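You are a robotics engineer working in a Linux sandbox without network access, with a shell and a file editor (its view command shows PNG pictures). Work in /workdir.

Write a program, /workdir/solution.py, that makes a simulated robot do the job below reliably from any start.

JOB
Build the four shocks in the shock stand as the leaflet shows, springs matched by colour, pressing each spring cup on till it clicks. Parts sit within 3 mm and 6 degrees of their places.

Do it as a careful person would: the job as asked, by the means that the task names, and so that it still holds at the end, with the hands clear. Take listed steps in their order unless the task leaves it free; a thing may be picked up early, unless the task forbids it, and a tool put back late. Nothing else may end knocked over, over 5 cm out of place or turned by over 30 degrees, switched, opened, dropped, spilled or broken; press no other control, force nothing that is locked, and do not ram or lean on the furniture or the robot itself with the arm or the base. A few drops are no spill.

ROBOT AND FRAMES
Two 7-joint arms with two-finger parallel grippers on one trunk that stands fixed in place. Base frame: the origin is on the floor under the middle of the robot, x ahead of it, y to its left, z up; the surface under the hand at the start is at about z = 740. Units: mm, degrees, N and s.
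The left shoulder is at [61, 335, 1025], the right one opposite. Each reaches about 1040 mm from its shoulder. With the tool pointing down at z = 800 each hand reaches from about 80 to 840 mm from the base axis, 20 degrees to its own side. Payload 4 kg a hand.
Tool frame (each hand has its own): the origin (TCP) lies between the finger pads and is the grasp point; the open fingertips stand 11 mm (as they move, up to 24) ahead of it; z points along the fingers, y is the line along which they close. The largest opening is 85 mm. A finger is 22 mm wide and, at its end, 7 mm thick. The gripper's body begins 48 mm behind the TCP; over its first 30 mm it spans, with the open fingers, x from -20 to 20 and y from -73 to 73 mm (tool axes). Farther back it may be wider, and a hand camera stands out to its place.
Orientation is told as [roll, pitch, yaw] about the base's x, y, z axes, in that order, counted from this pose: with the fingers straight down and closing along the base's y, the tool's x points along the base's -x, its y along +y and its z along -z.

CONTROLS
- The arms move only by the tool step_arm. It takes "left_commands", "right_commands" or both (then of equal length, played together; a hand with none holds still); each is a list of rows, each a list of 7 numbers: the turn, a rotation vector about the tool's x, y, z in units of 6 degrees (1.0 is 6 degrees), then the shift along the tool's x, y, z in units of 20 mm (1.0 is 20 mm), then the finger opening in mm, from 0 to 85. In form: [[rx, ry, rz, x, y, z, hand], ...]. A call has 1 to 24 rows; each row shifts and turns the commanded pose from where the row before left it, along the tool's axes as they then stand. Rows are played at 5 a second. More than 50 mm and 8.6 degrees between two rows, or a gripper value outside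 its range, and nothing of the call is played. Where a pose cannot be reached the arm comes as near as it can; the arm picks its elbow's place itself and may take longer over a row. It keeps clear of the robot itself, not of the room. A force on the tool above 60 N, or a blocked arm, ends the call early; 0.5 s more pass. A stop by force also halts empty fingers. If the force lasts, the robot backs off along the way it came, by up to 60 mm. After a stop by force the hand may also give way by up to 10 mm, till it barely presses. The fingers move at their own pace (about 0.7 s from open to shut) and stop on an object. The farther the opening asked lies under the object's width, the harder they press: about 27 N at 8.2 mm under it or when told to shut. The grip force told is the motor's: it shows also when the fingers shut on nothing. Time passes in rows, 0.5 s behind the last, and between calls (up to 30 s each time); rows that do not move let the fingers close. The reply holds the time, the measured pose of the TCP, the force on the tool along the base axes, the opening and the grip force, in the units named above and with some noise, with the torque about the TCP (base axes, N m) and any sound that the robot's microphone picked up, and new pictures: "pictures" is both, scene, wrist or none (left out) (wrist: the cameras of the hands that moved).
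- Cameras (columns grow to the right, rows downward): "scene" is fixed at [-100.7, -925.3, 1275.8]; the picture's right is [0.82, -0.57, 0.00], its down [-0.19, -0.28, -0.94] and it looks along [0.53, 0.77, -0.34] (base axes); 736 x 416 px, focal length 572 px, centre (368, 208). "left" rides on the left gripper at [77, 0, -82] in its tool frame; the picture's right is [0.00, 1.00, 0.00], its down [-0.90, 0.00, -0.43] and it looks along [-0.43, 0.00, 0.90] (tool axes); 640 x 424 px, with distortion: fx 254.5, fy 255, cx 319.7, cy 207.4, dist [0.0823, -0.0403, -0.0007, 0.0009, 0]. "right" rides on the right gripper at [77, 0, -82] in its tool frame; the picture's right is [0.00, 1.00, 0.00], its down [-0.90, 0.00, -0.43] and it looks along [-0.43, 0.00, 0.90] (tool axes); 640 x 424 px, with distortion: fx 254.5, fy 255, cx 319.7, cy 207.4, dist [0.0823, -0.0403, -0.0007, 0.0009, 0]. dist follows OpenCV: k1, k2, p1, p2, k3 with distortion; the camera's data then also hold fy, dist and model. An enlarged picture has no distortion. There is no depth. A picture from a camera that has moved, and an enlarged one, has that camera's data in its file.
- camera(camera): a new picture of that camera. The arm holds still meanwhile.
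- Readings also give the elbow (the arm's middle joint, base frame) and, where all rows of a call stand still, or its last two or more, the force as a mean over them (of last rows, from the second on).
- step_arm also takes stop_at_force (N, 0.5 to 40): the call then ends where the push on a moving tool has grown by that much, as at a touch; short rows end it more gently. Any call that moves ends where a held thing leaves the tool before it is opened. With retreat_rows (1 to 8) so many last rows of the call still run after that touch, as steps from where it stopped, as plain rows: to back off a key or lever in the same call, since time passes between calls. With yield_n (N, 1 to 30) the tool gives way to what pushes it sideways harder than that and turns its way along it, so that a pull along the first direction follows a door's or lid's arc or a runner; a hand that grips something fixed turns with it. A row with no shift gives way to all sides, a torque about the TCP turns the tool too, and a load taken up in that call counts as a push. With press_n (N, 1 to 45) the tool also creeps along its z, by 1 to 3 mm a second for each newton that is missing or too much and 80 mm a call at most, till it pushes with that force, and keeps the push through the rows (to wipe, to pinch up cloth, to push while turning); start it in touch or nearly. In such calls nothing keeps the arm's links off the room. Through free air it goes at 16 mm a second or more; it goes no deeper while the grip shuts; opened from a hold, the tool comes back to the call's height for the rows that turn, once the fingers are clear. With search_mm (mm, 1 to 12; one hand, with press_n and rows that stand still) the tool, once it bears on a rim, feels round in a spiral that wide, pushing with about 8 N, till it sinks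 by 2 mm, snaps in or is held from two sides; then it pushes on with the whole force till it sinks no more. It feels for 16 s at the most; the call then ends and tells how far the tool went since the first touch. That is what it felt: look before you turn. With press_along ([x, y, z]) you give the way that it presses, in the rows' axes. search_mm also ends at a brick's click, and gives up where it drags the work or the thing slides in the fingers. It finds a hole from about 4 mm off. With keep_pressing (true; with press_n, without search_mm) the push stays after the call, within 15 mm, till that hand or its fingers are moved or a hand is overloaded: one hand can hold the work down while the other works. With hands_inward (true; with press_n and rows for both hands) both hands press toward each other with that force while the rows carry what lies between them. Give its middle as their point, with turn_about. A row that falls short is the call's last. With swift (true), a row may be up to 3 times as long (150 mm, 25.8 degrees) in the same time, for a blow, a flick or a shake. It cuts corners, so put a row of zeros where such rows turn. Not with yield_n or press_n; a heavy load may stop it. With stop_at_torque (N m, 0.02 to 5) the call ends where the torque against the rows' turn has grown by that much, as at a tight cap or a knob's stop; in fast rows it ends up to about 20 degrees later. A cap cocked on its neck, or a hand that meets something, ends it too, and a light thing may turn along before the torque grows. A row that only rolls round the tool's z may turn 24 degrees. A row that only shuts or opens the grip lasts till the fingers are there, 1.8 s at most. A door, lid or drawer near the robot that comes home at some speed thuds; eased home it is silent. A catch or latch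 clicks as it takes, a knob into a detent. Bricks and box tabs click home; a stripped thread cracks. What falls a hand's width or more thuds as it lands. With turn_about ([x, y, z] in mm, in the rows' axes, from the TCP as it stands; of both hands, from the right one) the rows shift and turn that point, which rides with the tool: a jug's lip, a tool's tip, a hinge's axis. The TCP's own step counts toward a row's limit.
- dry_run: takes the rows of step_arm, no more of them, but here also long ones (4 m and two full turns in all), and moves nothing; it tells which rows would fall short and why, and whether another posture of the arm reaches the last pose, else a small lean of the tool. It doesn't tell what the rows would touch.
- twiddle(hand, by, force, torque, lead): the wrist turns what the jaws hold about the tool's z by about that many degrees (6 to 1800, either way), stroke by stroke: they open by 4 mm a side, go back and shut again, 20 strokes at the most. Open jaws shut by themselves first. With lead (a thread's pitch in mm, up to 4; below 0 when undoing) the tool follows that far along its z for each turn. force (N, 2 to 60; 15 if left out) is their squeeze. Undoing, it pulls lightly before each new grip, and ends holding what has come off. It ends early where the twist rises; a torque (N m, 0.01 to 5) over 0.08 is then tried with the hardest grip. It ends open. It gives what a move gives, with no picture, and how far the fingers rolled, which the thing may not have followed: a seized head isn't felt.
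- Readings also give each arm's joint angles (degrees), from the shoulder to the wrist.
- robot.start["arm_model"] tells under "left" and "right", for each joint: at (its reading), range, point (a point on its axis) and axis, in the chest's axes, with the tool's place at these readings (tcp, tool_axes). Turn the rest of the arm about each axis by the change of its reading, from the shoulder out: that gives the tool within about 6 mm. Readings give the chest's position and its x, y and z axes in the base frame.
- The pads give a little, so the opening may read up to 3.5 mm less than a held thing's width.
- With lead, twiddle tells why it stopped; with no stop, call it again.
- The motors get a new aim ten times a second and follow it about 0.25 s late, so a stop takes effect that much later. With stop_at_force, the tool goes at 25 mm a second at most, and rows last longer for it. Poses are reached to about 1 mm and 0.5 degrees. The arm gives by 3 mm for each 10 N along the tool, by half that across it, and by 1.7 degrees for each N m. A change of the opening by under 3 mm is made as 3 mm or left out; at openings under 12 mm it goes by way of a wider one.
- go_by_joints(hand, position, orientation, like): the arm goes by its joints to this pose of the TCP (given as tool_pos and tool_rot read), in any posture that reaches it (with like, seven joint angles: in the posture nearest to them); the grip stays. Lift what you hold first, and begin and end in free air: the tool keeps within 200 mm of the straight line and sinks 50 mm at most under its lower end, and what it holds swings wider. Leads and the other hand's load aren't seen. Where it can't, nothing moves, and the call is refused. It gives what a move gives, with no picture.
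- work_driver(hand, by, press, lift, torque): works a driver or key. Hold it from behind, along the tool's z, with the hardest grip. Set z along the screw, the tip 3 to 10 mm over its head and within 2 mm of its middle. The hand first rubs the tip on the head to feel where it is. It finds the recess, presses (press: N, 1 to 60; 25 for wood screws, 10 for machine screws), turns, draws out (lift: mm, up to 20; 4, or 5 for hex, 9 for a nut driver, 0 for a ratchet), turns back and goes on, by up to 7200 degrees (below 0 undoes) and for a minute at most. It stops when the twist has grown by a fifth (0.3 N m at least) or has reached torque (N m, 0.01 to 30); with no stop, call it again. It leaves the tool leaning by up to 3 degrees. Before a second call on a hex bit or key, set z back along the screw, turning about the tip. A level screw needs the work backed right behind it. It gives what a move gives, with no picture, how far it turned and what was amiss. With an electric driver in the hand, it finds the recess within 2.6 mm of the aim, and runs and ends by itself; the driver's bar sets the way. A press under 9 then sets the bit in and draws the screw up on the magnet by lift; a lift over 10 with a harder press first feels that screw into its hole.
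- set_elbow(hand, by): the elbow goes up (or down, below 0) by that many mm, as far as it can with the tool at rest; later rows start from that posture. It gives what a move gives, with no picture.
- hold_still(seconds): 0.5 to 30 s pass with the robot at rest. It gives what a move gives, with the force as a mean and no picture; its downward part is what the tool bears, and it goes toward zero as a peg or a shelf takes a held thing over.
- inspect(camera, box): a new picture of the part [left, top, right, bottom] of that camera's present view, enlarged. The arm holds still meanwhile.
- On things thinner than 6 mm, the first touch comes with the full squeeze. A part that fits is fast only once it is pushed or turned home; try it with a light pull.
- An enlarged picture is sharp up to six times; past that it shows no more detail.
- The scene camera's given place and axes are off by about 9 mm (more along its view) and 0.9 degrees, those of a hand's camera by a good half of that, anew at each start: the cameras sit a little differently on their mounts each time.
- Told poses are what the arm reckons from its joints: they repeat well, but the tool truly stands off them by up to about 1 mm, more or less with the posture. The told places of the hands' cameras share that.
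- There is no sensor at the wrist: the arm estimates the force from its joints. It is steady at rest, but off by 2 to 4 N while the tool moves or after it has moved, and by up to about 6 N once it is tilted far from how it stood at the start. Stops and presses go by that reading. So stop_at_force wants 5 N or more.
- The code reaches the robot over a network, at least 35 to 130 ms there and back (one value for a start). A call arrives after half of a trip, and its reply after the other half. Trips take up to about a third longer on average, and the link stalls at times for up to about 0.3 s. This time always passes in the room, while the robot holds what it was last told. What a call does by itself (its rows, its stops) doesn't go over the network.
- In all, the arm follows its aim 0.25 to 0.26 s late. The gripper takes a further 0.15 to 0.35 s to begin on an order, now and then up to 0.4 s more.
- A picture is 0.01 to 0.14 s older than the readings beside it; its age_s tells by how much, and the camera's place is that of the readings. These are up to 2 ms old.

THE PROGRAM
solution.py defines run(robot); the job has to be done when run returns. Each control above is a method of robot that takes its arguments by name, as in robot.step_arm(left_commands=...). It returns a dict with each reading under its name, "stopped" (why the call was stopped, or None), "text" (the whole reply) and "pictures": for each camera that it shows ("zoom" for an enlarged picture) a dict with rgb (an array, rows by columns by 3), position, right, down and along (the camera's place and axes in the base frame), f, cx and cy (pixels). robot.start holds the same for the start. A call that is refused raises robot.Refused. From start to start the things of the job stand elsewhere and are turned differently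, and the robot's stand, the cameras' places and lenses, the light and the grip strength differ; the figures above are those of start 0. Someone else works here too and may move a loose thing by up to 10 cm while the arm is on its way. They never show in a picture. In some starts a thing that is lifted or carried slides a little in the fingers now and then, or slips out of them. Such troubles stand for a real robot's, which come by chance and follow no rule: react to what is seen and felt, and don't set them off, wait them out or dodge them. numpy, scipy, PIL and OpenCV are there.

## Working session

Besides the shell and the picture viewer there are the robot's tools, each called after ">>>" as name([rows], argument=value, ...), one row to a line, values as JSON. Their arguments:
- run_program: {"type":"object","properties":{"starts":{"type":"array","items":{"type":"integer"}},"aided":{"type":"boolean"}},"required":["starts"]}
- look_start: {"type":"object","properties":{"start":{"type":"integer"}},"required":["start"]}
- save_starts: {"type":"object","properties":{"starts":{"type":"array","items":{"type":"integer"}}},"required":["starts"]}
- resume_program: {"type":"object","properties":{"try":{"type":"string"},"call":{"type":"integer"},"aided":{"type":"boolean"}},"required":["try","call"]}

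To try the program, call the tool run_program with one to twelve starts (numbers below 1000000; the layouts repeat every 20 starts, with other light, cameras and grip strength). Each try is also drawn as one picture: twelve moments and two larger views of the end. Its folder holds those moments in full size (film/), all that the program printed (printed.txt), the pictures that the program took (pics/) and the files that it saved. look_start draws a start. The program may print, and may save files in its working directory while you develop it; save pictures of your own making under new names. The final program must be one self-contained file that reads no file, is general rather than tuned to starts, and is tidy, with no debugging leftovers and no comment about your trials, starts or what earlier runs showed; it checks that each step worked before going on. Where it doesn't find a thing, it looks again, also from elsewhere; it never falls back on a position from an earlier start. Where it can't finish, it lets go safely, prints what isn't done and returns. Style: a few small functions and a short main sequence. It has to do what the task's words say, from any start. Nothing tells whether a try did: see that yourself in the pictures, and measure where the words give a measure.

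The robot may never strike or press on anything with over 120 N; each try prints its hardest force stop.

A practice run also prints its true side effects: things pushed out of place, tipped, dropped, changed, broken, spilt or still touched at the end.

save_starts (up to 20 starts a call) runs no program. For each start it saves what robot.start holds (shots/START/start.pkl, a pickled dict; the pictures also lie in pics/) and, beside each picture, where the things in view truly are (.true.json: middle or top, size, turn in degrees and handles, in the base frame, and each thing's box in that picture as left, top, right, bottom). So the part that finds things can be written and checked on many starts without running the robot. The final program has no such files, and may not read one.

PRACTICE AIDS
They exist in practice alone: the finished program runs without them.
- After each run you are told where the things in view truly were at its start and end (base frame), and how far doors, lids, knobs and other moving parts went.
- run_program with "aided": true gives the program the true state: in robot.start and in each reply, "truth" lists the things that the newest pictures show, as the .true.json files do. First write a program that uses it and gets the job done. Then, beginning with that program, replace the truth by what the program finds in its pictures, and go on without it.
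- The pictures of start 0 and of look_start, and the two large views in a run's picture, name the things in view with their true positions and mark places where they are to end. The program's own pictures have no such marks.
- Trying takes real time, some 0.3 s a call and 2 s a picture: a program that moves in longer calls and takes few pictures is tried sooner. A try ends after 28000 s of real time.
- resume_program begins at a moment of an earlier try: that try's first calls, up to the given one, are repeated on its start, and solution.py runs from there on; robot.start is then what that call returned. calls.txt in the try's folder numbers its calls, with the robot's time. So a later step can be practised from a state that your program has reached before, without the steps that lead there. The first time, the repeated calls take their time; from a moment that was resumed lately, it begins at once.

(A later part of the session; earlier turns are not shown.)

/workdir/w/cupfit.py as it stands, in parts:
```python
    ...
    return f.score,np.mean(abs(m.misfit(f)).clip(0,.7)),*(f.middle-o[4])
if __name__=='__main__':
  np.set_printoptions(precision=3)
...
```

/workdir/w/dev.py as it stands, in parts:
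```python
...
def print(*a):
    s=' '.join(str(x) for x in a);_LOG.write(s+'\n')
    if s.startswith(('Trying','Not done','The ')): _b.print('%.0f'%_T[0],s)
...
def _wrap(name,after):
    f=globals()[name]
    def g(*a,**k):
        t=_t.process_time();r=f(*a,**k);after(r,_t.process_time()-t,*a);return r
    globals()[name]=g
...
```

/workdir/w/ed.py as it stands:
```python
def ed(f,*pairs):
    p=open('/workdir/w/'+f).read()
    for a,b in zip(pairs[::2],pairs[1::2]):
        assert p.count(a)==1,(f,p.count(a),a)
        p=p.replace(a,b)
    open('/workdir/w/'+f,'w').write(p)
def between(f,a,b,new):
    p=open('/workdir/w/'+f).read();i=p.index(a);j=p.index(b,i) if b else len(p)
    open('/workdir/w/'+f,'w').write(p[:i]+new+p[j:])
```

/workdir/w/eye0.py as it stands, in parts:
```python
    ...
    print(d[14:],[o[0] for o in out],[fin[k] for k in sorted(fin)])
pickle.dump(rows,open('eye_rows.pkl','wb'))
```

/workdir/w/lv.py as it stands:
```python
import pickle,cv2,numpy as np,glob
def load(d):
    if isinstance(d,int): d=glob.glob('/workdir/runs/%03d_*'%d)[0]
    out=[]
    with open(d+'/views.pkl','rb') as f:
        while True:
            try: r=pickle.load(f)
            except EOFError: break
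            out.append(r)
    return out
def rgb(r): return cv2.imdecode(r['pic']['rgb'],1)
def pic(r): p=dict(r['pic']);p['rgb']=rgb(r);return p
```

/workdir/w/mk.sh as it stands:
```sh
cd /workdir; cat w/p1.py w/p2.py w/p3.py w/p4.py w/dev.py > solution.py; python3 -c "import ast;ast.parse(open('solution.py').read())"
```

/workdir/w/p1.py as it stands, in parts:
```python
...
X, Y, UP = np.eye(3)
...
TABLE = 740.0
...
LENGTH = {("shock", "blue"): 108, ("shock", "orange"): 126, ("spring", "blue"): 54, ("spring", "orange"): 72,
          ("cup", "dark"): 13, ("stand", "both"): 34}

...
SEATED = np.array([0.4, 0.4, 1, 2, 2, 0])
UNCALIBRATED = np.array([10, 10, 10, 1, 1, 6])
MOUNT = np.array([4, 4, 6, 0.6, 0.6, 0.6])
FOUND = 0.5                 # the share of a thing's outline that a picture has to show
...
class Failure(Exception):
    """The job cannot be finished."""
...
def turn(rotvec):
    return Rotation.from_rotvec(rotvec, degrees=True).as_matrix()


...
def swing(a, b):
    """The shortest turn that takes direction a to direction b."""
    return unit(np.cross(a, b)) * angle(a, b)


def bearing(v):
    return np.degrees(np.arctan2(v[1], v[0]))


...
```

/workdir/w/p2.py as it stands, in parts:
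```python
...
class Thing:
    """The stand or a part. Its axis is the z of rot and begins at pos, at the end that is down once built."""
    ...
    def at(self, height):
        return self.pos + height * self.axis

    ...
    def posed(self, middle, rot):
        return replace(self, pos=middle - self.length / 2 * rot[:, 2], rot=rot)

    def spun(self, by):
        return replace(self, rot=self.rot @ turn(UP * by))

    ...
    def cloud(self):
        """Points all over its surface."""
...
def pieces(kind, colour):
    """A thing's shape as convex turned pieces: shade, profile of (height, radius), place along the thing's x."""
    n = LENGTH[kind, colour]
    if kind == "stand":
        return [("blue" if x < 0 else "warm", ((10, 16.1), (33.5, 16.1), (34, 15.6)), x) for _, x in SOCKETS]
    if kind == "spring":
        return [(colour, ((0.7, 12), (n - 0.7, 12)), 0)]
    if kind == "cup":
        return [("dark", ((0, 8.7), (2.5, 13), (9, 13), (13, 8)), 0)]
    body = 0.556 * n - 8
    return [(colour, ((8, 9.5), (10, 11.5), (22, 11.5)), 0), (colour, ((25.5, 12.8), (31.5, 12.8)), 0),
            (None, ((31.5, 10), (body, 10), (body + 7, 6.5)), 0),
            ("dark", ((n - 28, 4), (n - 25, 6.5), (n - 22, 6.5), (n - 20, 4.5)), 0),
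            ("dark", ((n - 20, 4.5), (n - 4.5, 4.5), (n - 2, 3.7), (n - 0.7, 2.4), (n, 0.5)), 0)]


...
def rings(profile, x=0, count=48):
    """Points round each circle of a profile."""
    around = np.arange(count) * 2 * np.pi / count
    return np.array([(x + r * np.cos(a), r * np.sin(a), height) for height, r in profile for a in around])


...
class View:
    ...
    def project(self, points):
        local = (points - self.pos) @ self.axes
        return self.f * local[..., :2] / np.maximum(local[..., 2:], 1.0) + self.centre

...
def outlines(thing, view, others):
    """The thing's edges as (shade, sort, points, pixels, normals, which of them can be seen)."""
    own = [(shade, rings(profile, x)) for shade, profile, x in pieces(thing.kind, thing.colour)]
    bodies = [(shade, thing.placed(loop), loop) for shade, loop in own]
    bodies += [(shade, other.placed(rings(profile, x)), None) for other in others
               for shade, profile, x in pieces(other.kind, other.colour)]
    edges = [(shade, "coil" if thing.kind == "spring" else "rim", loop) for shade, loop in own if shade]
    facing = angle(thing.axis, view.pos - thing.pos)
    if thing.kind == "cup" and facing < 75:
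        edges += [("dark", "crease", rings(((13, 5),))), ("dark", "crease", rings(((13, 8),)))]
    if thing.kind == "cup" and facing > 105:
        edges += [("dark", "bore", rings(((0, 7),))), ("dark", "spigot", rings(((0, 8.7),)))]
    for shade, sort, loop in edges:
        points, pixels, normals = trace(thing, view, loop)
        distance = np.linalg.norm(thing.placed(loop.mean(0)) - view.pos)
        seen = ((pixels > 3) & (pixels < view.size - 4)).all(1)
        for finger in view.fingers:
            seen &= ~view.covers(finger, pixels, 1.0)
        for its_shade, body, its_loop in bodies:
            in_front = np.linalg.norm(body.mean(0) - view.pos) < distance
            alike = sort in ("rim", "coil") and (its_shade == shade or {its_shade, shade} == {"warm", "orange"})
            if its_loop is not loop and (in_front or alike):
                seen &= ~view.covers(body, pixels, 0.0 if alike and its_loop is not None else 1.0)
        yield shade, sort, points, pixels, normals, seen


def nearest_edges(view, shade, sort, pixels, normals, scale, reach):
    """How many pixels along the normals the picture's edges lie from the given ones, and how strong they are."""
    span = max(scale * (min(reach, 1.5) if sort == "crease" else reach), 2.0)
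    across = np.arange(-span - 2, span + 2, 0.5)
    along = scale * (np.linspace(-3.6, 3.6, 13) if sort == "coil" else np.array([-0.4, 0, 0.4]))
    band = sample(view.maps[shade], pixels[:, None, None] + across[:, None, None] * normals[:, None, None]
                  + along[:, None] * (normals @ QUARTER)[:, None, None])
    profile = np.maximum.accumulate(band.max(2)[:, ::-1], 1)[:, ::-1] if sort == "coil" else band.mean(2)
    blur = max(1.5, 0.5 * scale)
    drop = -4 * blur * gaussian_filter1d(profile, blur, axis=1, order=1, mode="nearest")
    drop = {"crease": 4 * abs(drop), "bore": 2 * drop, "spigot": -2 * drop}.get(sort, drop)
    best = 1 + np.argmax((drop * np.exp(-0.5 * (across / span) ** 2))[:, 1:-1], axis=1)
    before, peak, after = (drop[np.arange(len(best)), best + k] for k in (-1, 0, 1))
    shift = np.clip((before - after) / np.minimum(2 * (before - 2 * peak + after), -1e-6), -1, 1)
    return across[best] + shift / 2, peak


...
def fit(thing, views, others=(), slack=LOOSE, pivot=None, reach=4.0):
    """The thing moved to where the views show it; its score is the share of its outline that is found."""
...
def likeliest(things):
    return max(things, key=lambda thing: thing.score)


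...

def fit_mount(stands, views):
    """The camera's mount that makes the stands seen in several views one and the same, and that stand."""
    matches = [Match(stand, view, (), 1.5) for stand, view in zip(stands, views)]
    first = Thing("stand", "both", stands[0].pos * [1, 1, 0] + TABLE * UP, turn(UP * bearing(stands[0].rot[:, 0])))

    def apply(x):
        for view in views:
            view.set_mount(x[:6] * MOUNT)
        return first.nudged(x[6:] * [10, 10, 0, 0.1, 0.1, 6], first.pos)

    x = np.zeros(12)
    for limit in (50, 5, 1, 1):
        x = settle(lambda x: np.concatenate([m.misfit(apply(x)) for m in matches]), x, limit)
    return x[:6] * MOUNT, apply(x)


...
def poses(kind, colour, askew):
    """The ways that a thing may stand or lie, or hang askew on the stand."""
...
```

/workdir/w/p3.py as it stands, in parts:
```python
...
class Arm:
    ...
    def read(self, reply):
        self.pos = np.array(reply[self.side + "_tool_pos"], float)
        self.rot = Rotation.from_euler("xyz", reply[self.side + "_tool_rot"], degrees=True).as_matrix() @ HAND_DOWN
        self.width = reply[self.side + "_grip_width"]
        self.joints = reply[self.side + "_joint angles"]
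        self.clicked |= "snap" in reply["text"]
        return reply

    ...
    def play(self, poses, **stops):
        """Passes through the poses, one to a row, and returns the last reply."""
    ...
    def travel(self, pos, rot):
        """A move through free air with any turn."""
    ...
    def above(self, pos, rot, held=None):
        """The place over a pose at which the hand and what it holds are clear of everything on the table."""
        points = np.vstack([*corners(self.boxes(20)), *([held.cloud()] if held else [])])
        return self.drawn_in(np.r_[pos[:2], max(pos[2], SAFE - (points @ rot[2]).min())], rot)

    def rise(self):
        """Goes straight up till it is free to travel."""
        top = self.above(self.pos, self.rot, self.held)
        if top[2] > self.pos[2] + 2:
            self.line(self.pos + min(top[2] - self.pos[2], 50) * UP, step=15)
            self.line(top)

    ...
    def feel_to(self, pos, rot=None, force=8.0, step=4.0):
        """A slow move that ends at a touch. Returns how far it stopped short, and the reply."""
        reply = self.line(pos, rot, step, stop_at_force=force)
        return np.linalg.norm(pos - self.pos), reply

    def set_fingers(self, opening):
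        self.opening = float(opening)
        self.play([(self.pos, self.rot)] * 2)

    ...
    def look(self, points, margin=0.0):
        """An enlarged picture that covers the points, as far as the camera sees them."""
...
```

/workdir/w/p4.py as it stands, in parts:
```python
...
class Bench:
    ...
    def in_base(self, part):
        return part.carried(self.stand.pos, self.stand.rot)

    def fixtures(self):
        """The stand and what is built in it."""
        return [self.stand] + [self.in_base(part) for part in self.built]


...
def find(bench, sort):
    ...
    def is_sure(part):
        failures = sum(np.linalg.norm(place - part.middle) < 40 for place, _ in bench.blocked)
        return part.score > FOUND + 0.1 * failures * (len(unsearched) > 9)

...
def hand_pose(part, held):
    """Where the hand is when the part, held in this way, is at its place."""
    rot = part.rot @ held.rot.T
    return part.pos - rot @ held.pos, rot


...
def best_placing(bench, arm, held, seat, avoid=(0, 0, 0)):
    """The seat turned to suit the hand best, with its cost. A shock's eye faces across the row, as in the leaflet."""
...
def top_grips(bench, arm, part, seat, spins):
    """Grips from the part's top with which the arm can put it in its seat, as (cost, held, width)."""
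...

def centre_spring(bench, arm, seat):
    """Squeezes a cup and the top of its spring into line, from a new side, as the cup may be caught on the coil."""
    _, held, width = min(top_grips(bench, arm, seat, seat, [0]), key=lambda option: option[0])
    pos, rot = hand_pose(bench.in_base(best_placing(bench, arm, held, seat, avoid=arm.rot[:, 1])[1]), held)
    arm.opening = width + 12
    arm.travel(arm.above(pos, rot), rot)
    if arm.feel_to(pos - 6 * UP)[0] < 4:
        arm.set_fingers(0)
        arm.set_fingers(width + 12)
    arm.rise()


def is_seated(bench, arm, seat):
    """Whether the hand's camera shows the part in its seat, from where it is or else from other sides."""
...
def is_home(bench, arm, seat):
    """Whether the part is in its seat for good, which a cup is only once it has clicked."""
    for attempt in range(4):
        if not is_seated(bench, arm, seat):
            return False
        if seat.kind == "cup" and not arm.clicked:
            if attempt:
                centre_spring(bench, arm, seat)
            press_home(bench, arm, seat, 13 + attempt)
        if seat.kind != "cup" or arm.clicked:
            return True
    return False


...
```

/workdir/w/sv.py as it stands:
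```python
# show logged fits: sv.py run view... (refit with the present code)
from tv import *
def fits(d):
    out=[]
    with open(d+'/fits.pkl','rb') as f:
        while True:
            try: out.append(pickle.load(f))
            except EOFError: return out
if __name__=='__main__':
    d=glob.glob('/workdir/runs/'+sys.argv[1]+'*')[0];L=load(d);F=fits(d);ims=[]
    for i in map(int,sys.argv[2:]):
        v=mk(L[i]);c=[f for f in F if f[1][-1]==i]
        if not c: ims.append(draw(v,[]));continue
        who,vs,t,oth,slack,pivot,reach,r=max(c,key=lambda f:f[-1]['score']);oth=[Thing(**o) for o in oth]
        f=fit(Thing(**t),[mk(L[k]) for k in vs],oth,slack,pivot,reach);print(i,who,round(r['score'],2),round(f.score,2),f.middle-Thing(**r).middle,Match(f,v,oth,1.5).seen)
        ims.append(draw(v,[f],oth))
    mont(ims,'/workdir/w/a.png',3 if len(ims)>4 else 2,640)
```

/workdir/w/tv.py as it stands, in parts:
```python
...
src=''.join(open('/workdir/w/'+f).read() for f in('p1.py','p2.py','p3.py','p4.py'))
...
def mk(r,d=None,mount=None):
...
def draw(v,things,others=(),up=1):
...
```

View /workdir/w/a.png

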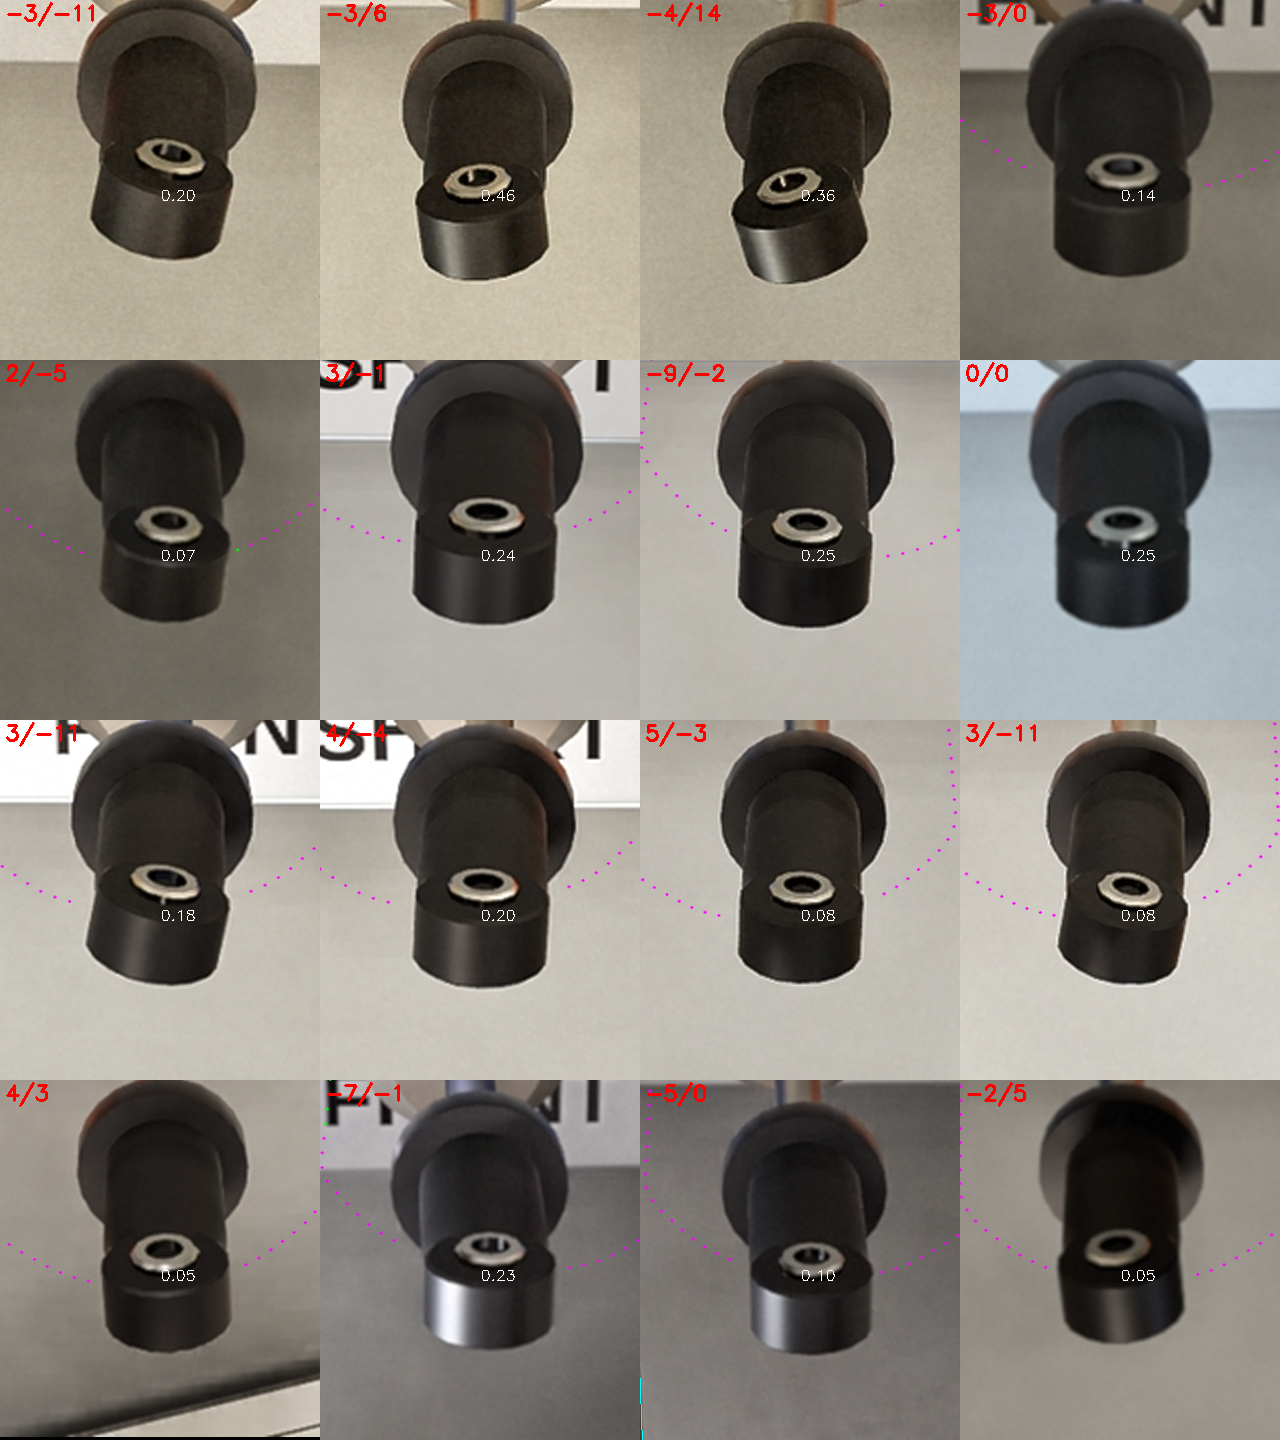

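```bash
cd /workdir/w; cat > eye1.py <<'E'
import tv
from tv import *
rows=pickle.load(open('eye_rows.pkl','rb'))
P=dict(R=4.6,T=5.0,H=4.6,B=2.5,Bh=5.3)
s=src.replace('''    if kind == "spring":
        return [(colour, ((0.7''','''    if kind == "eye":
        return [("dark", ((0, P['R']), (P['T'], P['R'])), 0)]
    if kind == "spring":
        return [(colour, ((0.7''').replace('''    for shade, sort, loop in edges:''','''    if thing.kind == "eye" and P['B'] and abs(facing-90)>12:
        edges += [("dark", "spigot", rings(((P['Bh'] if facing<90 else P['T']-P['Bh'], P['B']),)))]
    for shade, sort, loop in edges:''')
tv.P=P;exec(compile(s,'sol','exec'),tv.__dict__)
from tv import *
def eye_of(shock,view,oth,start=0):
    LENGTH['eye','dark']=P['T']
    rot=shock.rot@turn(UP*start)@turn(Y*90)
    e=Thing('eye','dark',UP,rot).posed(shock.at(shock.length-P['H']),rot)
    neck=replace(shock,pos=shock.at(-6))
    return fit(e,[view],oth+[neck],np.array([1,1,.7,1,1,25]),reach=1.5),oth+[neck]
V=[(r,mk(r['rec'])) for r in rows if r['rec'].get('new')]
def ev(show=False):
    ims=[];E=[]
    for k,(r,v) in enumerate(V):
        oth=[Thing(**o) for o in r['oth']];sh=Thing(**r['r']);st=oth[0]
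        sh=replace(sh,rot=turn(swing(UP,sh.axis))@st.rot@turn(UP*90))
        e,o=eye_of(sh,v,oth)
        m=(bearing(e.axis)-bearing(st.rot[:,0]))%180-90
        E.append((m,r['e'],e.score,*((e.middle-sh.at(sh.length-P['H']))@sh.rot)))
        if show and (k%5==0 or abs(m-r['e'])>3):
            im=draw(v,[e],o,3);c=(v.project(e.middle)*3).astype(int);im=cv2.copyMakeBorder(im,200,200,200,200,0)[c[1]+50:c[1]+350,c[0]+40:c[0]+360]
            if im.shape[:2]==(300,320): cv2.putText(im,'%.0f/%d'%(m,r['e']),(5,20),0,.7,(0,0,255),2);ims.append(im)
    E=np.array(E);d=E[:,0]-E[:,1];print(P,np.percentile(d,[0,10,25,50,75,90,100]),'sd %.2f score %.2f'%(d.std(),E[:,2].mean()),E[:,3:].mean(0))
    if show:
        ims=ims[:12];ims+=[ims[0]*0]*(-len(ims)%4)
        cv2.imwrite('a.png',np.vstack([np.hstack(ims[i:i+4]) for i in range(0,len(ims),4)]))
if __name__=='__main__':
    ev(True);P['B']=0;ev()
E
python3 eye1.py
```

```text
{'R': 4.6, 'T': 5.0, 'H': 4.6, 'B': 2.5, 'Bh': 5.3} [-2.7 -2.4 -1.9 -1.3 -0.2  1.   2.6] sd 1.33 score 0.81 [ 0.2 -0.  -0.2]
{'R': 4.6, 'T': 5.0, 'H': 4.6, 'B': 0, 'Bh': 5.3} [-3.  -2.2 -1.4 -0.4  0.6  2.9 10.6] sd 2.71 score 0.73 [ 0.2 -0.  -0.2]
```

View /workdir/w/a.png

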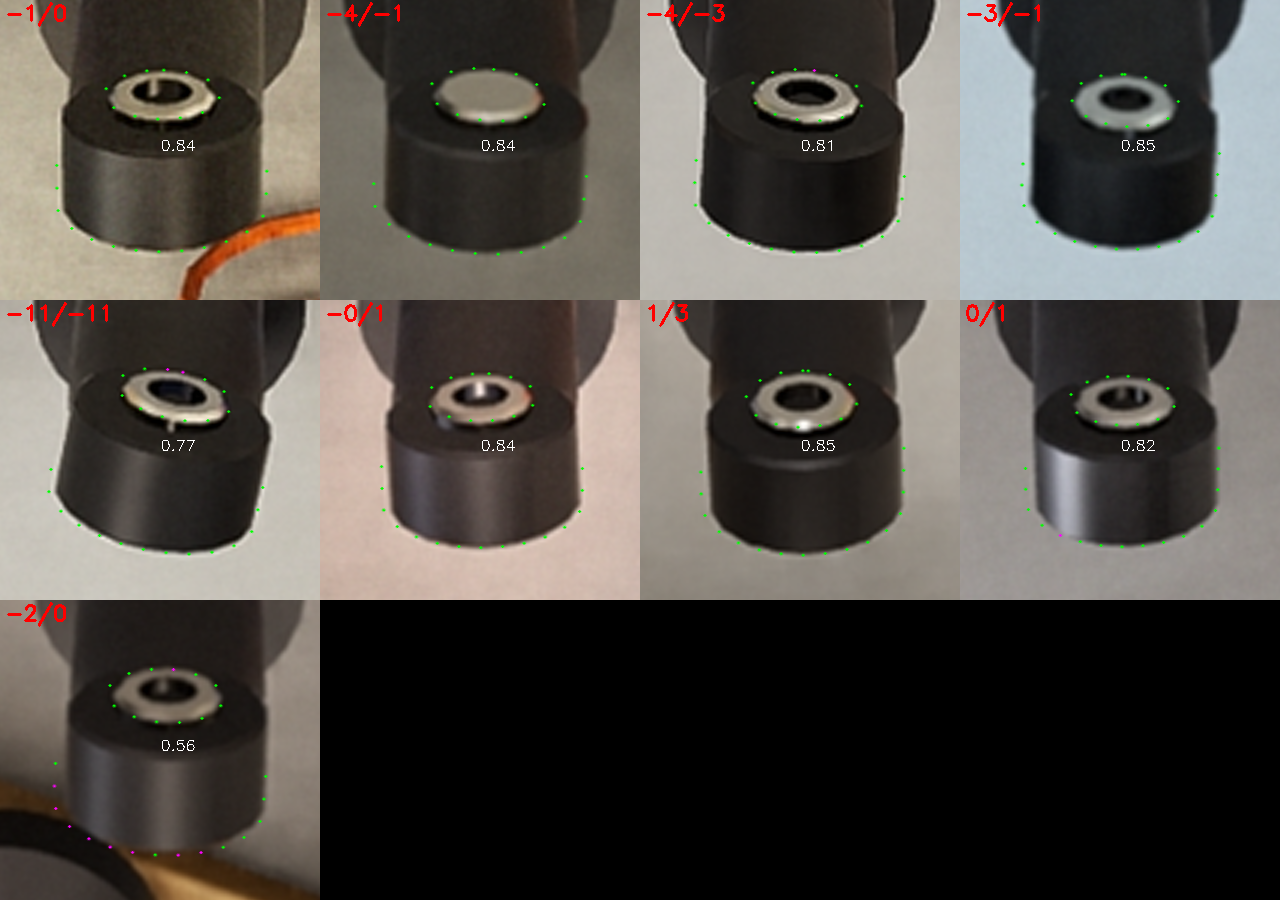

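```bash
cd /workdir/w; cat > eye2.py <<'E'
from eye1 import *
base=dict(P)
for k,vals in dict(R=(4.3,4.4,4.5),T=(4.6,5,5.4),H=(4.3,4.6,4.9),B=(2.2,2.35,2.5),Bh=(5.0,5.3,5.6)).items():
    for x in vals:
        P.update(R=4.4,T=5,H=4.6,B=2.35,Bh=5.3);P[k]=x
        if k=='T':P['Bh']=x+.3
        rings.cache_clear();ev()
E
python3 eye2.py
```

```text
{'R': 4.3, 'T': 5, 'H': 4.6, 'B': 2.35, 'Bh': 5.3} [-2.3 -1.7 -1.1 -0.6  0.3  0.5  1.4] sd 0.88 score 0.79 [ 0.2 -0.1 -0.1]
{'R': 4.4, 'T': 5, 'H': 4.6, 'B': 2.35, 'Bh': 5.3} [-2.5 -1.7 -1.3 -0.8  0.3  0.8  1.3] sd 0.97 score 0.79 [ 0.2 -0.1 -0.1]
{'R': 4.5, 'T': 5, 'H': 4.6, 'B': 2.35, 'Bh': 5.3} [-2.8 -2.3 -1.8 -1.  -0.2  0.5  1.3] sd 1.07 score 0.80 [ 0.2 -0.  -0.2]
{'R': 4.4, 'T': 4.6, 'H': 4.6, 'B': 2.35, 'Bh': 4.8999999999999995} [-3.2 -1.9 -1.2 -0.6  0.1  0.8  1.3] sd 1.04 score 0.78 [ 0.2 -0.1 -0.1]
{'R': 4.4, 'T': 5, 'H': 4.6, 'B': 2.35, 'Bh': 5.3} [-2.5 -1.7 -1.3 -0.8  0.3  0.8  1.3] sd 0.97 score 0.79 [ 0.2 -0.1 -0.1]
{'R': 4.4, 'T': 5.4, 'H': 4.6, 'B': 2.35, 'Bh': 5.7} [-3.  -2.2 -1.8 -1.3 -0.2  0.9  1.6] sd 1.14 score 0.81 [ 0.1 -0.1 -0.2]
{'R': 4.4, 'T': 5, 'H': 4.3, 'B': 2.35, 'Bh': 5.3} [-2.6 -1.7 -1.3 -0.8  0.3  0.8  1.3] sd 0.99 score 0.79 [ 0.2 -0.1 -0.2]
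{'R': 4.4, 'T': 5, 'H': 4.6, 'B': 2.35, 'Bh': 5.3} [-2.5 -1.7 -1.3 -0.8  0.3  0.8  1.3] sd 0.97 score 0.79 [ 0.2 -0.1 -0.1]
{'R': 4.4, 'T': 5, 'H': 4.9, 'B': 2.35, 'Bh': 5.3} [-2.4 -1.8 -1.3 -0.8  0.2  0.6  1.3] sd 0.96 score 0.80 [ 0.1 -0.1 -0.1]
{'R': 4.4, 'T': 5, 'H': 4.6, 'B': 2.2, 'Bh': 5.3} [-2.2 -1.7 -1.1 -0.8 -0.1  0.5  1.4] sd 0.87 score 0.78 [ 0.2 -0.1 -0.1]
{'R': 4.4, 'T': 5, 'H': 4.6, 'B': 2.35, 'Bh': 5.3} [-2.5 -1.7 -1.3 -0.8  0.3  0.8  1.3] sd 0.97 score 0.79 [ 0.2 -0.1 -0.1]
{'R': 4.4, 'T': 5, 'H': 4.6, 'B': 2.5, 'Bh': 5.3} [-2.  -1.2 -0.8 -0.5  0.3  0.9  2.4] sd 0.87 score 0.80 [ 0.2 -0.1 -0.2]
{'R': 4.4, 'T': 5, 'H': 4.6, 'B': 2.35, 'Bh': 5.0} [-2.8 -1.9 -1.1 -0.6  0.2  0.6  1.3] sd 0.93 score 0.78 [ 0.2 -0.1 -0.1]
{'R': 4.4, 'T': 5, 'H': 4.6, 'B': 2.35, 'Bh': 5.3} [-2.5 -1.7 -1.3 -0.8  0.3  0.8  1.3] sd 0.97 score 0.79 [ 0.2 -0.1 -0.1]
{'R': 4.4, 'T': 5, 'H': 4.6, 'B': 2.35, 'Bh': 5.6} [-3.  -2.  -1.6 -1.   0.1  1.3  2. ] sd 1.23 score 0.81 [ 0.1 -0.1 -0.1]
```

```bash
cd /workdir/w; cat > eye3.py <<'E'
from eye1 import *
from sv import fits
import os
P.update(R=4.3,T=5,H=4.5,B=2.4,Bh=5);rings.cache_clear()
if not os.path.exists('eye_rows2.pkl'):
  rows=[]
  for d in sorted(glob.glob('/workdir/runs/01[0-5]*')):
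    if not os.path.exists(d+'/fits.pkl'): continue
    L=load(d);F=fits(d)
    for who,vs,t,oth,slack,pivot,reach,r in F:
        if who=='is_seated' and t['kind'] in('shock','spring') and r['score']>.5 and L[vs[0]].get('truth'):
            T=L[vs[0]]['truth'];th=Thing(**t)
            sh=[x for x in T if 'absorber' in x['name']]
            if not sh: continue
            b=min(sh,key=lambda x:np.linalg.norm((th.middle-x['centre'])[:2]));st=Thing(**oth[0])
            if np.linalg.norm((th.middle-b['centre'])[:2])>4: continue
            rows.append(dict(d=d[14:],rec=L[vs[0]],kind=t['kind'],t=t,oth=oth,e=(b['yaw']-bearing(st.rot[:,0])+90)%180-90))
  pickle.dump(rows,open('eye_rows2.pkl','wb'))
rows=pickle.load(open('eye_rows2.pkl','rb'))
def one(r):
    v=mk(r['rec'],r['d']);oth=[Thing(**o) for o in r['oth']];st=oth[0];t=Thing(**r['t'])
    sh=Thing('shock',t.colour,np.r_[t.pos[:2],TABLE+12],st.rot@turn(UP*90))
    oth=[o for o in oth if o.kind=='stand' or np.linalg.norm((o.pos-sh.pos)[:2])>5]
    sh=fit(sh,[v],oth,SEATED,sh.pos,reach=3)
    es=[eye_of(sh,v,oth,s) for s in (0,-30,30,-60,60,90)]
    ms=[(bearing(e.axis)-bearing(st.rot[:,0]))%180-90 for e,o in es]
    sc=[e.score for e,o in es]
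    rel=(r['e']+bearing(st.rot[:,0])+90-bearing(v.pos-sh.pos)+90)%180-90
    b=int(np.argmax(sc));err=(ms[b]-r['e']+90)%180-90
    return r['d'],r['kind'],r['rec'].get('new',0),rel,err,np.array(ms),np.array(sc)
if __name__=='__main__':
    from multiprocessing import Pool
    with Pool(4) as p: O=p.map(one,rows)
    for kind in('shock','spring'):
        A=np.array([(o[3],o[4],o[6].max()) for o in O if o[1]==kind])
        for lo,hi in((0,15),(15,40),(40,65),(65,90)):
            B=A[(abs(A[:,0])>=lo)&(abs(A[:,0])<=hi)]
            if len(B):print(kind,lo,hi,len(B),np.percentile(B[:,1],[0,10,50,90,100]),np.round(100*np.percentile(B[:,2],[0,10,50])))
    for o in O:
        if abs(o[4])>6 or o[1]=='shock' and abs(o[4])>3: print(o[:3],'%.0f %.0f'%o[3:5],np.round(o[5]),np.round(o[6]*100))
E
time python3 eye3.py | cut -c1-170 | head -70
```

```text
shock 0 15 136 [-65.3  -4.6  -0.5   3.1   9.2] [52. 74. 81.]
shock 15 40 2 [-2.4 -2.4 -2.3 -2.1 -2.1] [81. 81. 82.]
shock 65 90 1 [29.9 29.9 29.9 29.9 29.9] [68. 68. 68.]
spring 40 65 86 [-7.9 -4.4  1.3  4.8 11.6] [63. 69. 77.]
spring 65 90 46 [-21.4  -7.2   2.   15.6  40.1] [25. 51. 67.]
('010_start22', 'shock', 0) 4 -4 [ -1.  -4.   3. -63.  53. -77.] [73. 74. 74. 57. 38. 60.]
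('010_start22', 'spring', 0) -74 9 [ -4. -21.  10. -59.  57.  88.] [69. 56. 72. 29. 41. 42.]
('010_start46', 'shock', 0) 2 4 [ -1.  -6.   3. -62.  60. -83.] [82. 82. 83. 47. 47. 46.]
('010_start46', 'shock', 0) 74 30 [  0. -18.  64. -87.  68.  71.] [32. 42. 63. 68. 61. 67.]
('011_start101', 'spring', 0) 69 18 [  4.  -2.  18. -71.  65. -75.] [56. 56. 60. 35. 38. 31.]
('011_start103', 'spring', 0) -61 12 [ -0. -26.  13. -68.  53. -72.] [62. 53. 68. 48. 47. 48.]
('011_start103', 'spring', 0) -75 39 [ -0. -23.   8. -59.  42.  82.] [44. 38. 33. 19. 50. 20.]
('011_start104', 'shock', 0) -3 -5 [ -1.  -6.   3. -63.  61.  84.] [74. 75. 75. 56. 46. 47.]
('011_start104', 'shock', 0) -5 5 [ -3.  -7.   2. -62.  59. -86.] [74. 74. 78. 46. 48. 44.]
('011_start108', 'shock', 0) -7 -3 [  0.  -4.   4. -63.  61.  89.] [73. 77. 74. 56. 54. 50.]
('011_start108', 'shock', 0) -10 -7 [ -2.  -8.   4. -62.  59.  83.] [77. 78. 77. 62. 50. 47.]
('011_start108', 'shock', 0) -13 -5 [ -4.  -8.   3. -63.  59.  73.] [84. 85. 81. 53. 55. 48.]
('011_start109', 'shock', 0) 1 3 [ -3.  -6.   1. -61.  60.  87.] [73. 73. 74. 44. 53. 43.]
('011_start109', 'spring', 0) -67 11 [-10. -21.   3. -65.  50. -89.] [67. 67. 68. 41. 32. 40.]
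('011_start110', 'shock', 0) -0 3 [  1.  -3.   4. -63.  62.  79.] [81. 81. 81. 48. 50. 53.]
('011_start110', 'shock', 0) -4 -5 [ -1.  -5.   4. -64.  58.  84.] [84. 84. 84. 52. 50. 44.]
('011_start110', 'shock', 0) -2 -4 [ -2.  -6.   2. -66.  57.  81.] [84. 84. 84. 50. 53. 50.]
('011_start110', 'spring', 0) 78 13 [  1.  -5.  12. -58.  55. -76.] [67. 62. 69. 34. 33. 28.]
('011_start110', 'spring', 0) 82 14 [  4. -16.  15. -54.  68.  74.] [53. 56. 56. 48. 38. 41.]
('011_start112', 'shock', 0) 2 3 [ -1.  -5.   3. -64.  59. -80.] [80. 81. 81. 56. 50. 53.]
('011_start114', 'shock', 0) -2 4 [  0.  -6.   4. -62.  61.  83.] [77. 78. 81. 50. 50. 47.]
('011_start114', 'shock', 0) -1 4 [ -0.  -6.   4. -60.  62. -80.] [77. 77. 78. 50. 48. 47.]
('011_start115', 'shock', 0) 3 -6 [ -2.  -6.   3. -63.  63.  86.] [75. 79. 76. 50. 46. 46.]
('011_start115', 'shock', 0) 7 -8 [  4.  -4.   7. -56.  64.  83.] [77. 81. 78. 50. 48. 47.]
('011_start115', 'spring', 0) 75 -12 [ -0.  -8.  36. -52.  61. -83.] [29. 63. 17. 38.  9. 18.]
('012_start112', 'shock', 0) 3 -5 [ -1.  -6.   3. -62.  59.  82.] [73. 77. 77. 50. 50. 50.]
('012_start120', 'shock', 0) -6 8 [ -4.  -8.   2. -61.  59. -79.] [83. 83. 84. 50. 48. 53.]
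('012_start120', 'shock', 0) -1 -4 [  2.  -2.   5. -60.  63. -85.] [78. 81. 78. 54. 48. 53.]
('012_start123', 'shock', 0) -8 9 [ -5.  -7.   4. -62.  57.  80.] [77. 77. 78. 50. 48. 47.]
('012_start123', 'spring', 0) -76 12 [-11. -25.   2. -60.  49.  89.] [69. 69. 69. 30. 38. 34.]
('012_start123', 'spring', 0) 89 -20 [  0. -24.  17. -40.  66.  77.] [59. 67. 35. 57. 32. 39.]
('012_start125', 'shock', 0) -1 4 [ -2.  -6.   3. -62.  61. -80.] [84. 84. 84. 57. 59. 53.]
('012_start125', 'shock', 0) -2 -3 [ -4.  -7.   1. -65.  56. -80.] [84. 84. 81. 54. 52. 56.]
('012_start127', 'spring', 0) -88 9 [  2. -16.   9. -52.  52. -89.] [67. 40. 69. 43. 39. 22.]
('012_start127', 'spring', 0) -88 21 [  3. -36.  21. -68.  60.  83.] [50. 33. 56. 31. 29. 26.]
('012_start133', 'shock', 0) -1 5 [ -0.  -5.   5. -62.  61.  83.] [83. 83. 84. 53. 48. 50.]
('012_start133', 'spring', 0) 79 12 [  4. -12.  13. -54.  65.  85.] [64. 50. 67. 43. 40. 37.]
('012_start137', 'shock', 0) 2 4 [  2.  -2.   6. -53.  56. -88.] [80. 80. 81. 60. 42. 22.]
('012_start137', 'spring', 0) 88 38 [ -0. -14.  39. -71.  38. -72.] [ 0. 14. 41. 20. 43. 17.]
('012_start137', 'spring', 0) 89 -14 [ -0. -14.  17. -61.  51.  85.] [17. 29. 29. 16. 23. 12.]
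('012_start137', 'spring', 0) -85 40 [  0. -25.  20. -53.  45.  89.] [ 0. 12. 17.  5. 25. 15.]
('012_start138', 'shock', 0) -4 -6 [  0.  -7.   4. -59.  55. -85.] [74. 77. 74. 44. 57. 50.]
('012_start138', 'spring', 0) -68 6 [ -5.  -9.   3. -56.  56. -88.] [71. 69. 71. 35. 38. 35.]
('012_start141', 'shock', 0) 4 -6 [  2.  -3.   5. -60.  63. -79.] [81. 84. 81. 52. 48. 44.]
('012_start149', 'shock', 0) 1 -4 [ -1.  -3.   1. -62.  62. -80.] [74. 77. 74. 50. 50. 53.]
('014_start112', 'shock', 1) 3 -5 [ -1.  -5.   4. -63.  60. -81.] [77. 80. 77. 50. 50. 50.]
('014_start112', 'spring', 1) -41 -6 [ 10. -32.  15. -66.  77. -77.] [81. 50. 79. 68. 56. 69.]
('014_start133', 'spring', 1) 78 -9 [  2.  -9.   6. -47.  64.  83.] [64. 67. 64. 52. 39. 30.]
('014_start133', 'spring', 1) 69 -21 [  5. -21.  27. -54.  58. -86.] [43. 54. 41. 44. 39. 25.]
('014_start139', 'shock', 1) -1 4 [ -1.  -5.   3. -61.  64. -85.] [72. 73. 74. 42. 46. 50.]
('014_start139', 'shock', 1) -1 4 [ -2.  -7.   2. -64.  62. -88.] [73. 73. 74. 42. 53. 40.]
('014_start139', 'spring', 1) -63 11 [ -3. -26.   9. -72.  54. -78.] [67. 47. 71. 47. 42. 47.]
('014_start160', 'shock', 1) -1 -8 [  2.  -5.   6. -59.  63.  84.] [81. 83. 81. 44. 48. 47.]
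('014_start160', 'spring', 1) 59 -7 [  5.  -4.  10. -56.  65. -88.] [70. 75. 69. 39. 38. 38.]
('014_start163', 'shock', 1) -2 -3 [ -3.  -8.   3. -65.  61.  90.] [72. 73. 70. 50. 42. 46.]
('014_start171', 'shock', 1) -6 -5 [ -3.  -7.   4. -67.  60. -79.] [67. 70. 65. 67. 42. 64.]
('014_start171', 'shock', 1) -4 -65 [ -3.  -7.   5. -66.  60. -85.] [63. 63. 58. 67. 42. 50.]
('014_start171', 'shock', 1) -3 -8 [ -2.  -7.   4. -64.  60. -87.] [74. 77. 69. 69. 48. 60.]
('014_start171', 'spring', 1) 43 -8 [  4.  -8.  11. -61.  65. -88.] [63. 70. 62. 36. 53. 45.]
('014_start177', 'shock', 1) 4 -3 [  2.  -1.   5. -59.  63. -79.] [78. 81. 77. 55. 48. 44.]
('015_start125', 'shock', 1) -1 5 [ -2.  -6.   3. -63.  61. -74.] [84. 84. 84. 57. 59. 62.]
('015_start125', 'shock', 1) -3 -4 [ -3.  -7.   2. -62.  58. -86.] [84. 84. 84. 55. 59. 44.]
real	0m22.406s
user	0m38.858s
sys	0m1.880s
```

```bash
cd /workdir/w; cat > eye4.py <<'E'
import eye3,eye1
from eye3 import *
Q=dict(s=90,reach=1.5)
def eye_of(shock,view,oth,start=0):
    LENGTH['eye','dark']=P['T']
    rot=shock.rot@turn(UP*start)@turn(Y*90)
    e=Thing('eye','dark',UP,rot).posed(shock.at(shock.length-P['H']),rot)
    neck=replace(shock,pos=shock.at(-Q['n']))
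    return fit(e,[view],oth+[neck],np.array([Q['p'],Q['p'],Q['p'],0,0,Q['s']]),reach=Q['reach']),oth+[neck]
eye3.eye_of=eye_of
from multiprocessing import Pool
for q in (dict(s=90,reach=1.5,n=6,p=1),dict(s=90,reach=2,n=6,p=1),dict(s=90,reach=1.5,n=8,p=1),dict(s=90,reach=1.5,n=10,p=1),dict(s=90,reach=1.5,n=8,p=.5)):
    Q.update(q);print(q)
    with Pool(4) as p: O=p.map(one,rows)
    for kind in('shock','spring'):
        A=[]
        for o,r in zip(O,rows):
            if o[1]!=kind: continue
            b=int(np.argmax(o[6]+[.08,0,0,0,0,0]));A.append((o[3],(o[5][b]-r['e']+90)%180-90,o[6][b]))
        A=np.array(A)
        for lo,hi in((0,15),(15,40),(40,65),(65,90)):
            B=A[(abs(A[:,0])>=lo)&(abs(A[:,0])<=hi)]
            if len(B):print('  ',kind,lo,hi,len(B),np.percentile(B[:,1],[0,2,10,50,90,98,100]),np.round(100*np.percentile(B[:,2],[0,10,50])))
E
time python3 eye4.py
```

```text
{'s': 90, 'reach': 1.5, 'n': 6, 'p': 1}
   shock 0 15 136 [-3.5 -2.4 -1.4 -0.6  0.6  1.1  1.4] [52. 73. 78.]
   shock 15 40 2 [-1.6 -1.6 -1.6 -1.4 -1.1 -1.1 -1.1] [81. 81. 82.]
   shock 65 90 1 [27. 27. 27. 27. 27. 27. 27.] [68. 68. 68.]
   spring 40 65 86 [-6.2 -5.8 -4.5  1.   5.5  6.1  7. ] [44. 67. 74.]
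   spring 65 90 46 [-9.5 -7.3 -4.9  0.3  7.1 27.1 37. ] [33. 50. 67.]
{'s': 90, 'reach': 2, 'n': 6, 'p': 1}
   shock 0 15 136 [-3.5 -2.4 -1.5 -0.6  0.6  1.1  1.3] [52. 73. 78.]
   shock 15 40 2 [-1.7 -1.7 -1.6 -1.3 -1.  -0.9 -0.9] [81. 81. 82.]
   shock 65 90 1 [5.3 5.3 5.3 5.3 5.3 5.3 5.3] [65. 65. 65.]
   spring 40 65 86 [-12.3  -6.3  -4.9   1.9   5.8   7.6   9. ] [57. 67. 75.]
   spring 65 90 46 [-22.9 -12.8  -5.4  -0.7   4.6  53.1  55.3] [18. 51. 67.]
{'s': 90, 'reach': 1.5, 'n': 8, 'p': 1}
   shock 0 15 136 [-3.4 -2.4 -1.3 -0.5  0.6  1.2  1.4] [55. 75. 79.]
   shock 15 40 2 [-1.9 -1.9 -1.8 -1.5 -1.1 -1.  -1. ] [83. 83. 83.]
   shock 65 90 1 [24. 24. 24. 24. 24. 24. 24.] [71. 71. 71.]
   spring 40 65 86 [-5.5 -5.1 -4.4  2.3  4.8  6.1  8.1] [55. 69. 75.]
   spring 65 90 46 [-14.8  -7.6  -5.2   0.4   4.8  19.3  27. ] [38. 57. 68.]
{'s': 90, 'reach': 1.5, 'n': 10, 'p': 1}
   shock 0 15 136 [-3.2 -2.2 -1.3 -0.4  0.7  1.2  1.4] [57. 76. 81.]
   shock 15 40 2 [-2.  -2.  -1.9 -1.6 -1.2 -1.2 -1.1] [83. 83. 83.]
   shock 65 90 1 [-0. -0. -0. -0. -0. -0. -0.] [74. 74. 74.]
   spring 40 65 86 [-5.3 -5.  -4.4  2.4  4.6  5.4  5.9] [62. 72. 76.]
   spring 65 90 46 [-9.7 -6.8 -4.1  0.3  4.3  6.   8.3] [44. 55. 70.]
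{'s': 90, 'reach': 1.5, 'n': 8, 'p': 0.5}
   shock 0 15 136 [-3.3 -1.7 -1.1 -0.4  0.6  1.7  2.7] [59. 75. 79.]
   shock 15 40 2 [-1.3 -1.3 -1.2 -0.7 -0.2 -0.1 -0. ] [80. 80. 81.]
   shock 65 90 1 [1.4 1.4 1.4 1.4 1.4 1.4 1.4] [67. 67. 67.]
   spring 40 65 86 [-14.2  -5.8  -4.7   2.5   5.1   5.9   6.4] [58. 68. 74.]
   spring 65 90 46 [-9.8 -7.4 -6.  -1.6  3.6  7.8 31.1] [38. 51. 69.]
real	1m38.177s
user	3m11.106s
sys	0m1.994s
```

```bash
cd /workdir/w; cp p1.py p1_031.py; cp p2.py p2_031.py; cp p4.py p4_031.py; cat > e32.py <<'E'
from ed import ed
ed('p1.py','''("cup", "dark"): 13, ("stand", "both"): 34}''','''("cup", "dark"): 13, ("stand", "both"): 34, ("eye", "dark"): 5}''',
 '''UNCALIBRATED = np.array''','''SWIVEL = np.array([1, 1, 1, 0, 0, 90])
UNCALIBRATED = np.array''')
ed('p2.py','''    body = 0.556 * n - 8
''','''    if kind == "eye":
        return [("dark", ((0, 4.3), (n, 4.3)), 0)]
    body = 0.556 * n - 8
''','''("dark", "spigot", rings(((0, 8.7),)))]
''','''("dark", "boss", rings(((0, 8.7),)))]
    if thing.kind == "eye" and abs(facing - 90) > 12:
        edges += [("dark", "boss", rings(((thing.length * (facing < 90), 2.4),)))]
''','''"spigot": -2 * drop''','''"boss": -2 * drop''',
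'''def fit_mount(stands, views):''','''def fit_eye(shock, view, others):
    """The eye at the top of a shock. Its axis runs through the hole; it is expected along the shock's x."""
    eye, neck = Thing("eye", "dark", shock.pos, shock.rot), replace(shock, pos=shock.at(-10))
    starts = [eye.posed(shock.at(shock.length - 4.5), shock.spun(spin).rot @ turn(Y * 90)) for spin in range(0, 180, 30)]
    found = [fit(start, [view], [*others, neck], SWIVEL, reach=1.5) for start in starts]
    return found[0] if found[0].score > likeliest(found).score - 0.08 else likeliest(found)


def fit_mount(stands, views):''')
ed('p4.py','''FOUND + 0.1 * failures * (len(unsearched) > 9)''','''FOUND + 0.1 * min(failures, 2) * (len(unsearched) > 9)''',
'''def centre_spring(bench, arm, seat):
    """Squeezes a cup and the top of its spring into line, from a new side, as the cup may be caught on the coil."""
    _, held, width = min(top_grips(bench, arm, seat, seat, [0]), key=lambda option: option[0])
    pos, rot = hand_pose(bench.in_base(best_placing(bench, arm, held, seat, avoid=arm.rot[:, 1])[1]), held)
    arm.opening = width + 12
    arm.travel(arm.above(pos, rot), rot)
    if arm.feel_to(pos - 6 * UP)[0] < 4:
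        arm.set_fingers(0)
        arm.set_fingers(width + 12)
    arm.rise()
''','''def seated_grip(bench, arm, seat, avoid=(0, 0, 0)):
    """The best grip on a part in its seat: the part turned to suit the hand, the grip and its width."""
    _, held, width = min(top_grips(bench, arm, seat, seat, [0]), key=lambda option: option[0])
    return bench.in_base(best_placing(bench, arm, held, seat, avoid)[1]), held, width


def pinch(arm, poses, width):
    """Goes down to the first pose, shuts the fingers, passes through the other poses and lets go."""
    pos, rot = poses[0]
    arm.opening = width + 12
    arm.travel(arm.above(pos, rot), rot)
    if arm.feel_to(pos, rot)[0] < 4:
        arm.set_fingers(0)
        arm.play(poses, stop_at_force=15.0)
        arm.set_fingers(width + 12)
    arm.rise()


def centre_spring(bench, arm, seat):
    """Squeezes a cup and the top of its spring into line, from a new side, as the cup may be caught on the coil."""
    cup, held, width = seated_grip(bench, arm, seat, avoid=arm.rot[:, 1])
    pos, rot = hand_pose(cup, held)
    pinch(arm, [(pos - 6 * UP, rot)], width)


def square_eye(bench, arm, seat):
    """Turns a shock in its socket till its eye faces across the row, as in the leaflet."""
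    shock, held, width = seated_grip(bench, arm, seat)
    for aside in (0, 0, 10, -10, 0, 0):
        pos, rot = hand_pose(shock.spun(aside), held)
        arm.travel(arm.above(pos, rot), rot)
        view = arm.look(shock.cloud(), 12)
        seen = fit(bench.in_base(seat.spun(90)), [view], bench.fixtures(), SEATED, shock.pos, reach=3)
        eye = fit_eye(seen, view, bench.fixtures())
        askew = (bearing(eye.axis) - bearing(bench.stand.rot[:, 0])) % 180 - 90
        if eye.score > FOUND and abs(askew) < 2.5:
            return
        if eye.score > FOUND:
            spins = np.linspace(0.5, -0.5, 9) * np.clip(askew, -45, 45)
            pinch(arm, [hand_pose(shock.spun(spin), held) for spin in spins], width)
    print(f"Not made sure: that the eye of a {seat.colour} shock faces across the row.")
''',
'''    """Whether the part is in its seat for good, which a cup is only once it has clicked."""
''','''    """Whether the part is in its seat for good: a shock is first turned square, a cup pressed till it clicks."""
    if seat.kind == "shock" and is_seated(bench, arm, seat):
        square_eye(bench, arm, seat)
''')
E
python3 e32.py; cat p1.py p2.py p3.py p4.py | awk 'length>120'; grep -n spigot p*.py | grep -v _031
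```

```text
    starts = [eye.posed(shock.at(shock.length - 4.5), shock.spun(spin).rot @ turn(Y * 90)) for spin in range(0, 180, 30)]
```

```bash
cd /workdir/w; python3 - <<'E'
from ed import ed
ed('p2.py','''    eye, neck = Thing("eye", "dark", shock.pos, shock.rot), replace(shock, pos=shock.at(-10))
    starts = [eye.posed(shock.at(shock.length - 4.5), shock.spun(spin).rot @ turn(Y * 90)) for spin in range(0, 180, 30)]
''','''    eye, neck = replace(shock, kind="eye", colour="dark"), replace(shock, pos=shock.at(-10))
    starts = [eye.posed(shock.at(shock.length - 4.5), eye.spun(spin).rot @ turn(Y * 90)) for spin in range(0, 180, 30)]
''')
E
cat p1.py p2.py p3.py p4.py | awk 'length>120'
cat > eyetest.py <<'E'

_B=[None];_K=[0]
def _eye(r,t,sh,v,o):
    st=o[0];T=[x for x in _TR[0] or [] if 'absorber' in x['name']]
    e=''
    if T:
        b=min(T,key=lambda x:np.linalg.norm(sh.middle-x['centre']));e='true %.0f'%((b['yaw']-bearing(st.rot[:,0])+90)%180-90)
    _b.print('%.0f EYE v%d score %.2f askew %.1f'%(_T[0],v.index,r.score,(bearing(r.axis)-bearing(st.rot[:,0]))%180-90),e)
_wrap('fit_eye',_eye)
_put=put
def put(bench,arm,seat):
    k=int(abs(bench.stand.pos[0]+bench.stand.pos[1]))
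    arm.held=arm.held.spun([0,20,-50,88,-8,35,70][(k+2*len(bench.built))%7]);return _put(bench,arm,seat)
_install=install
def install(bench,seat):
    if seat.kind!='shock': raise Failure('test ends')
    _install(bench,seat)
E
bash mk.sh; cat eyetest.py >> ../solution.py; python3 -c "import ast;ast.parse(open('../solution.py').read())"
```

```text
(no output)
```

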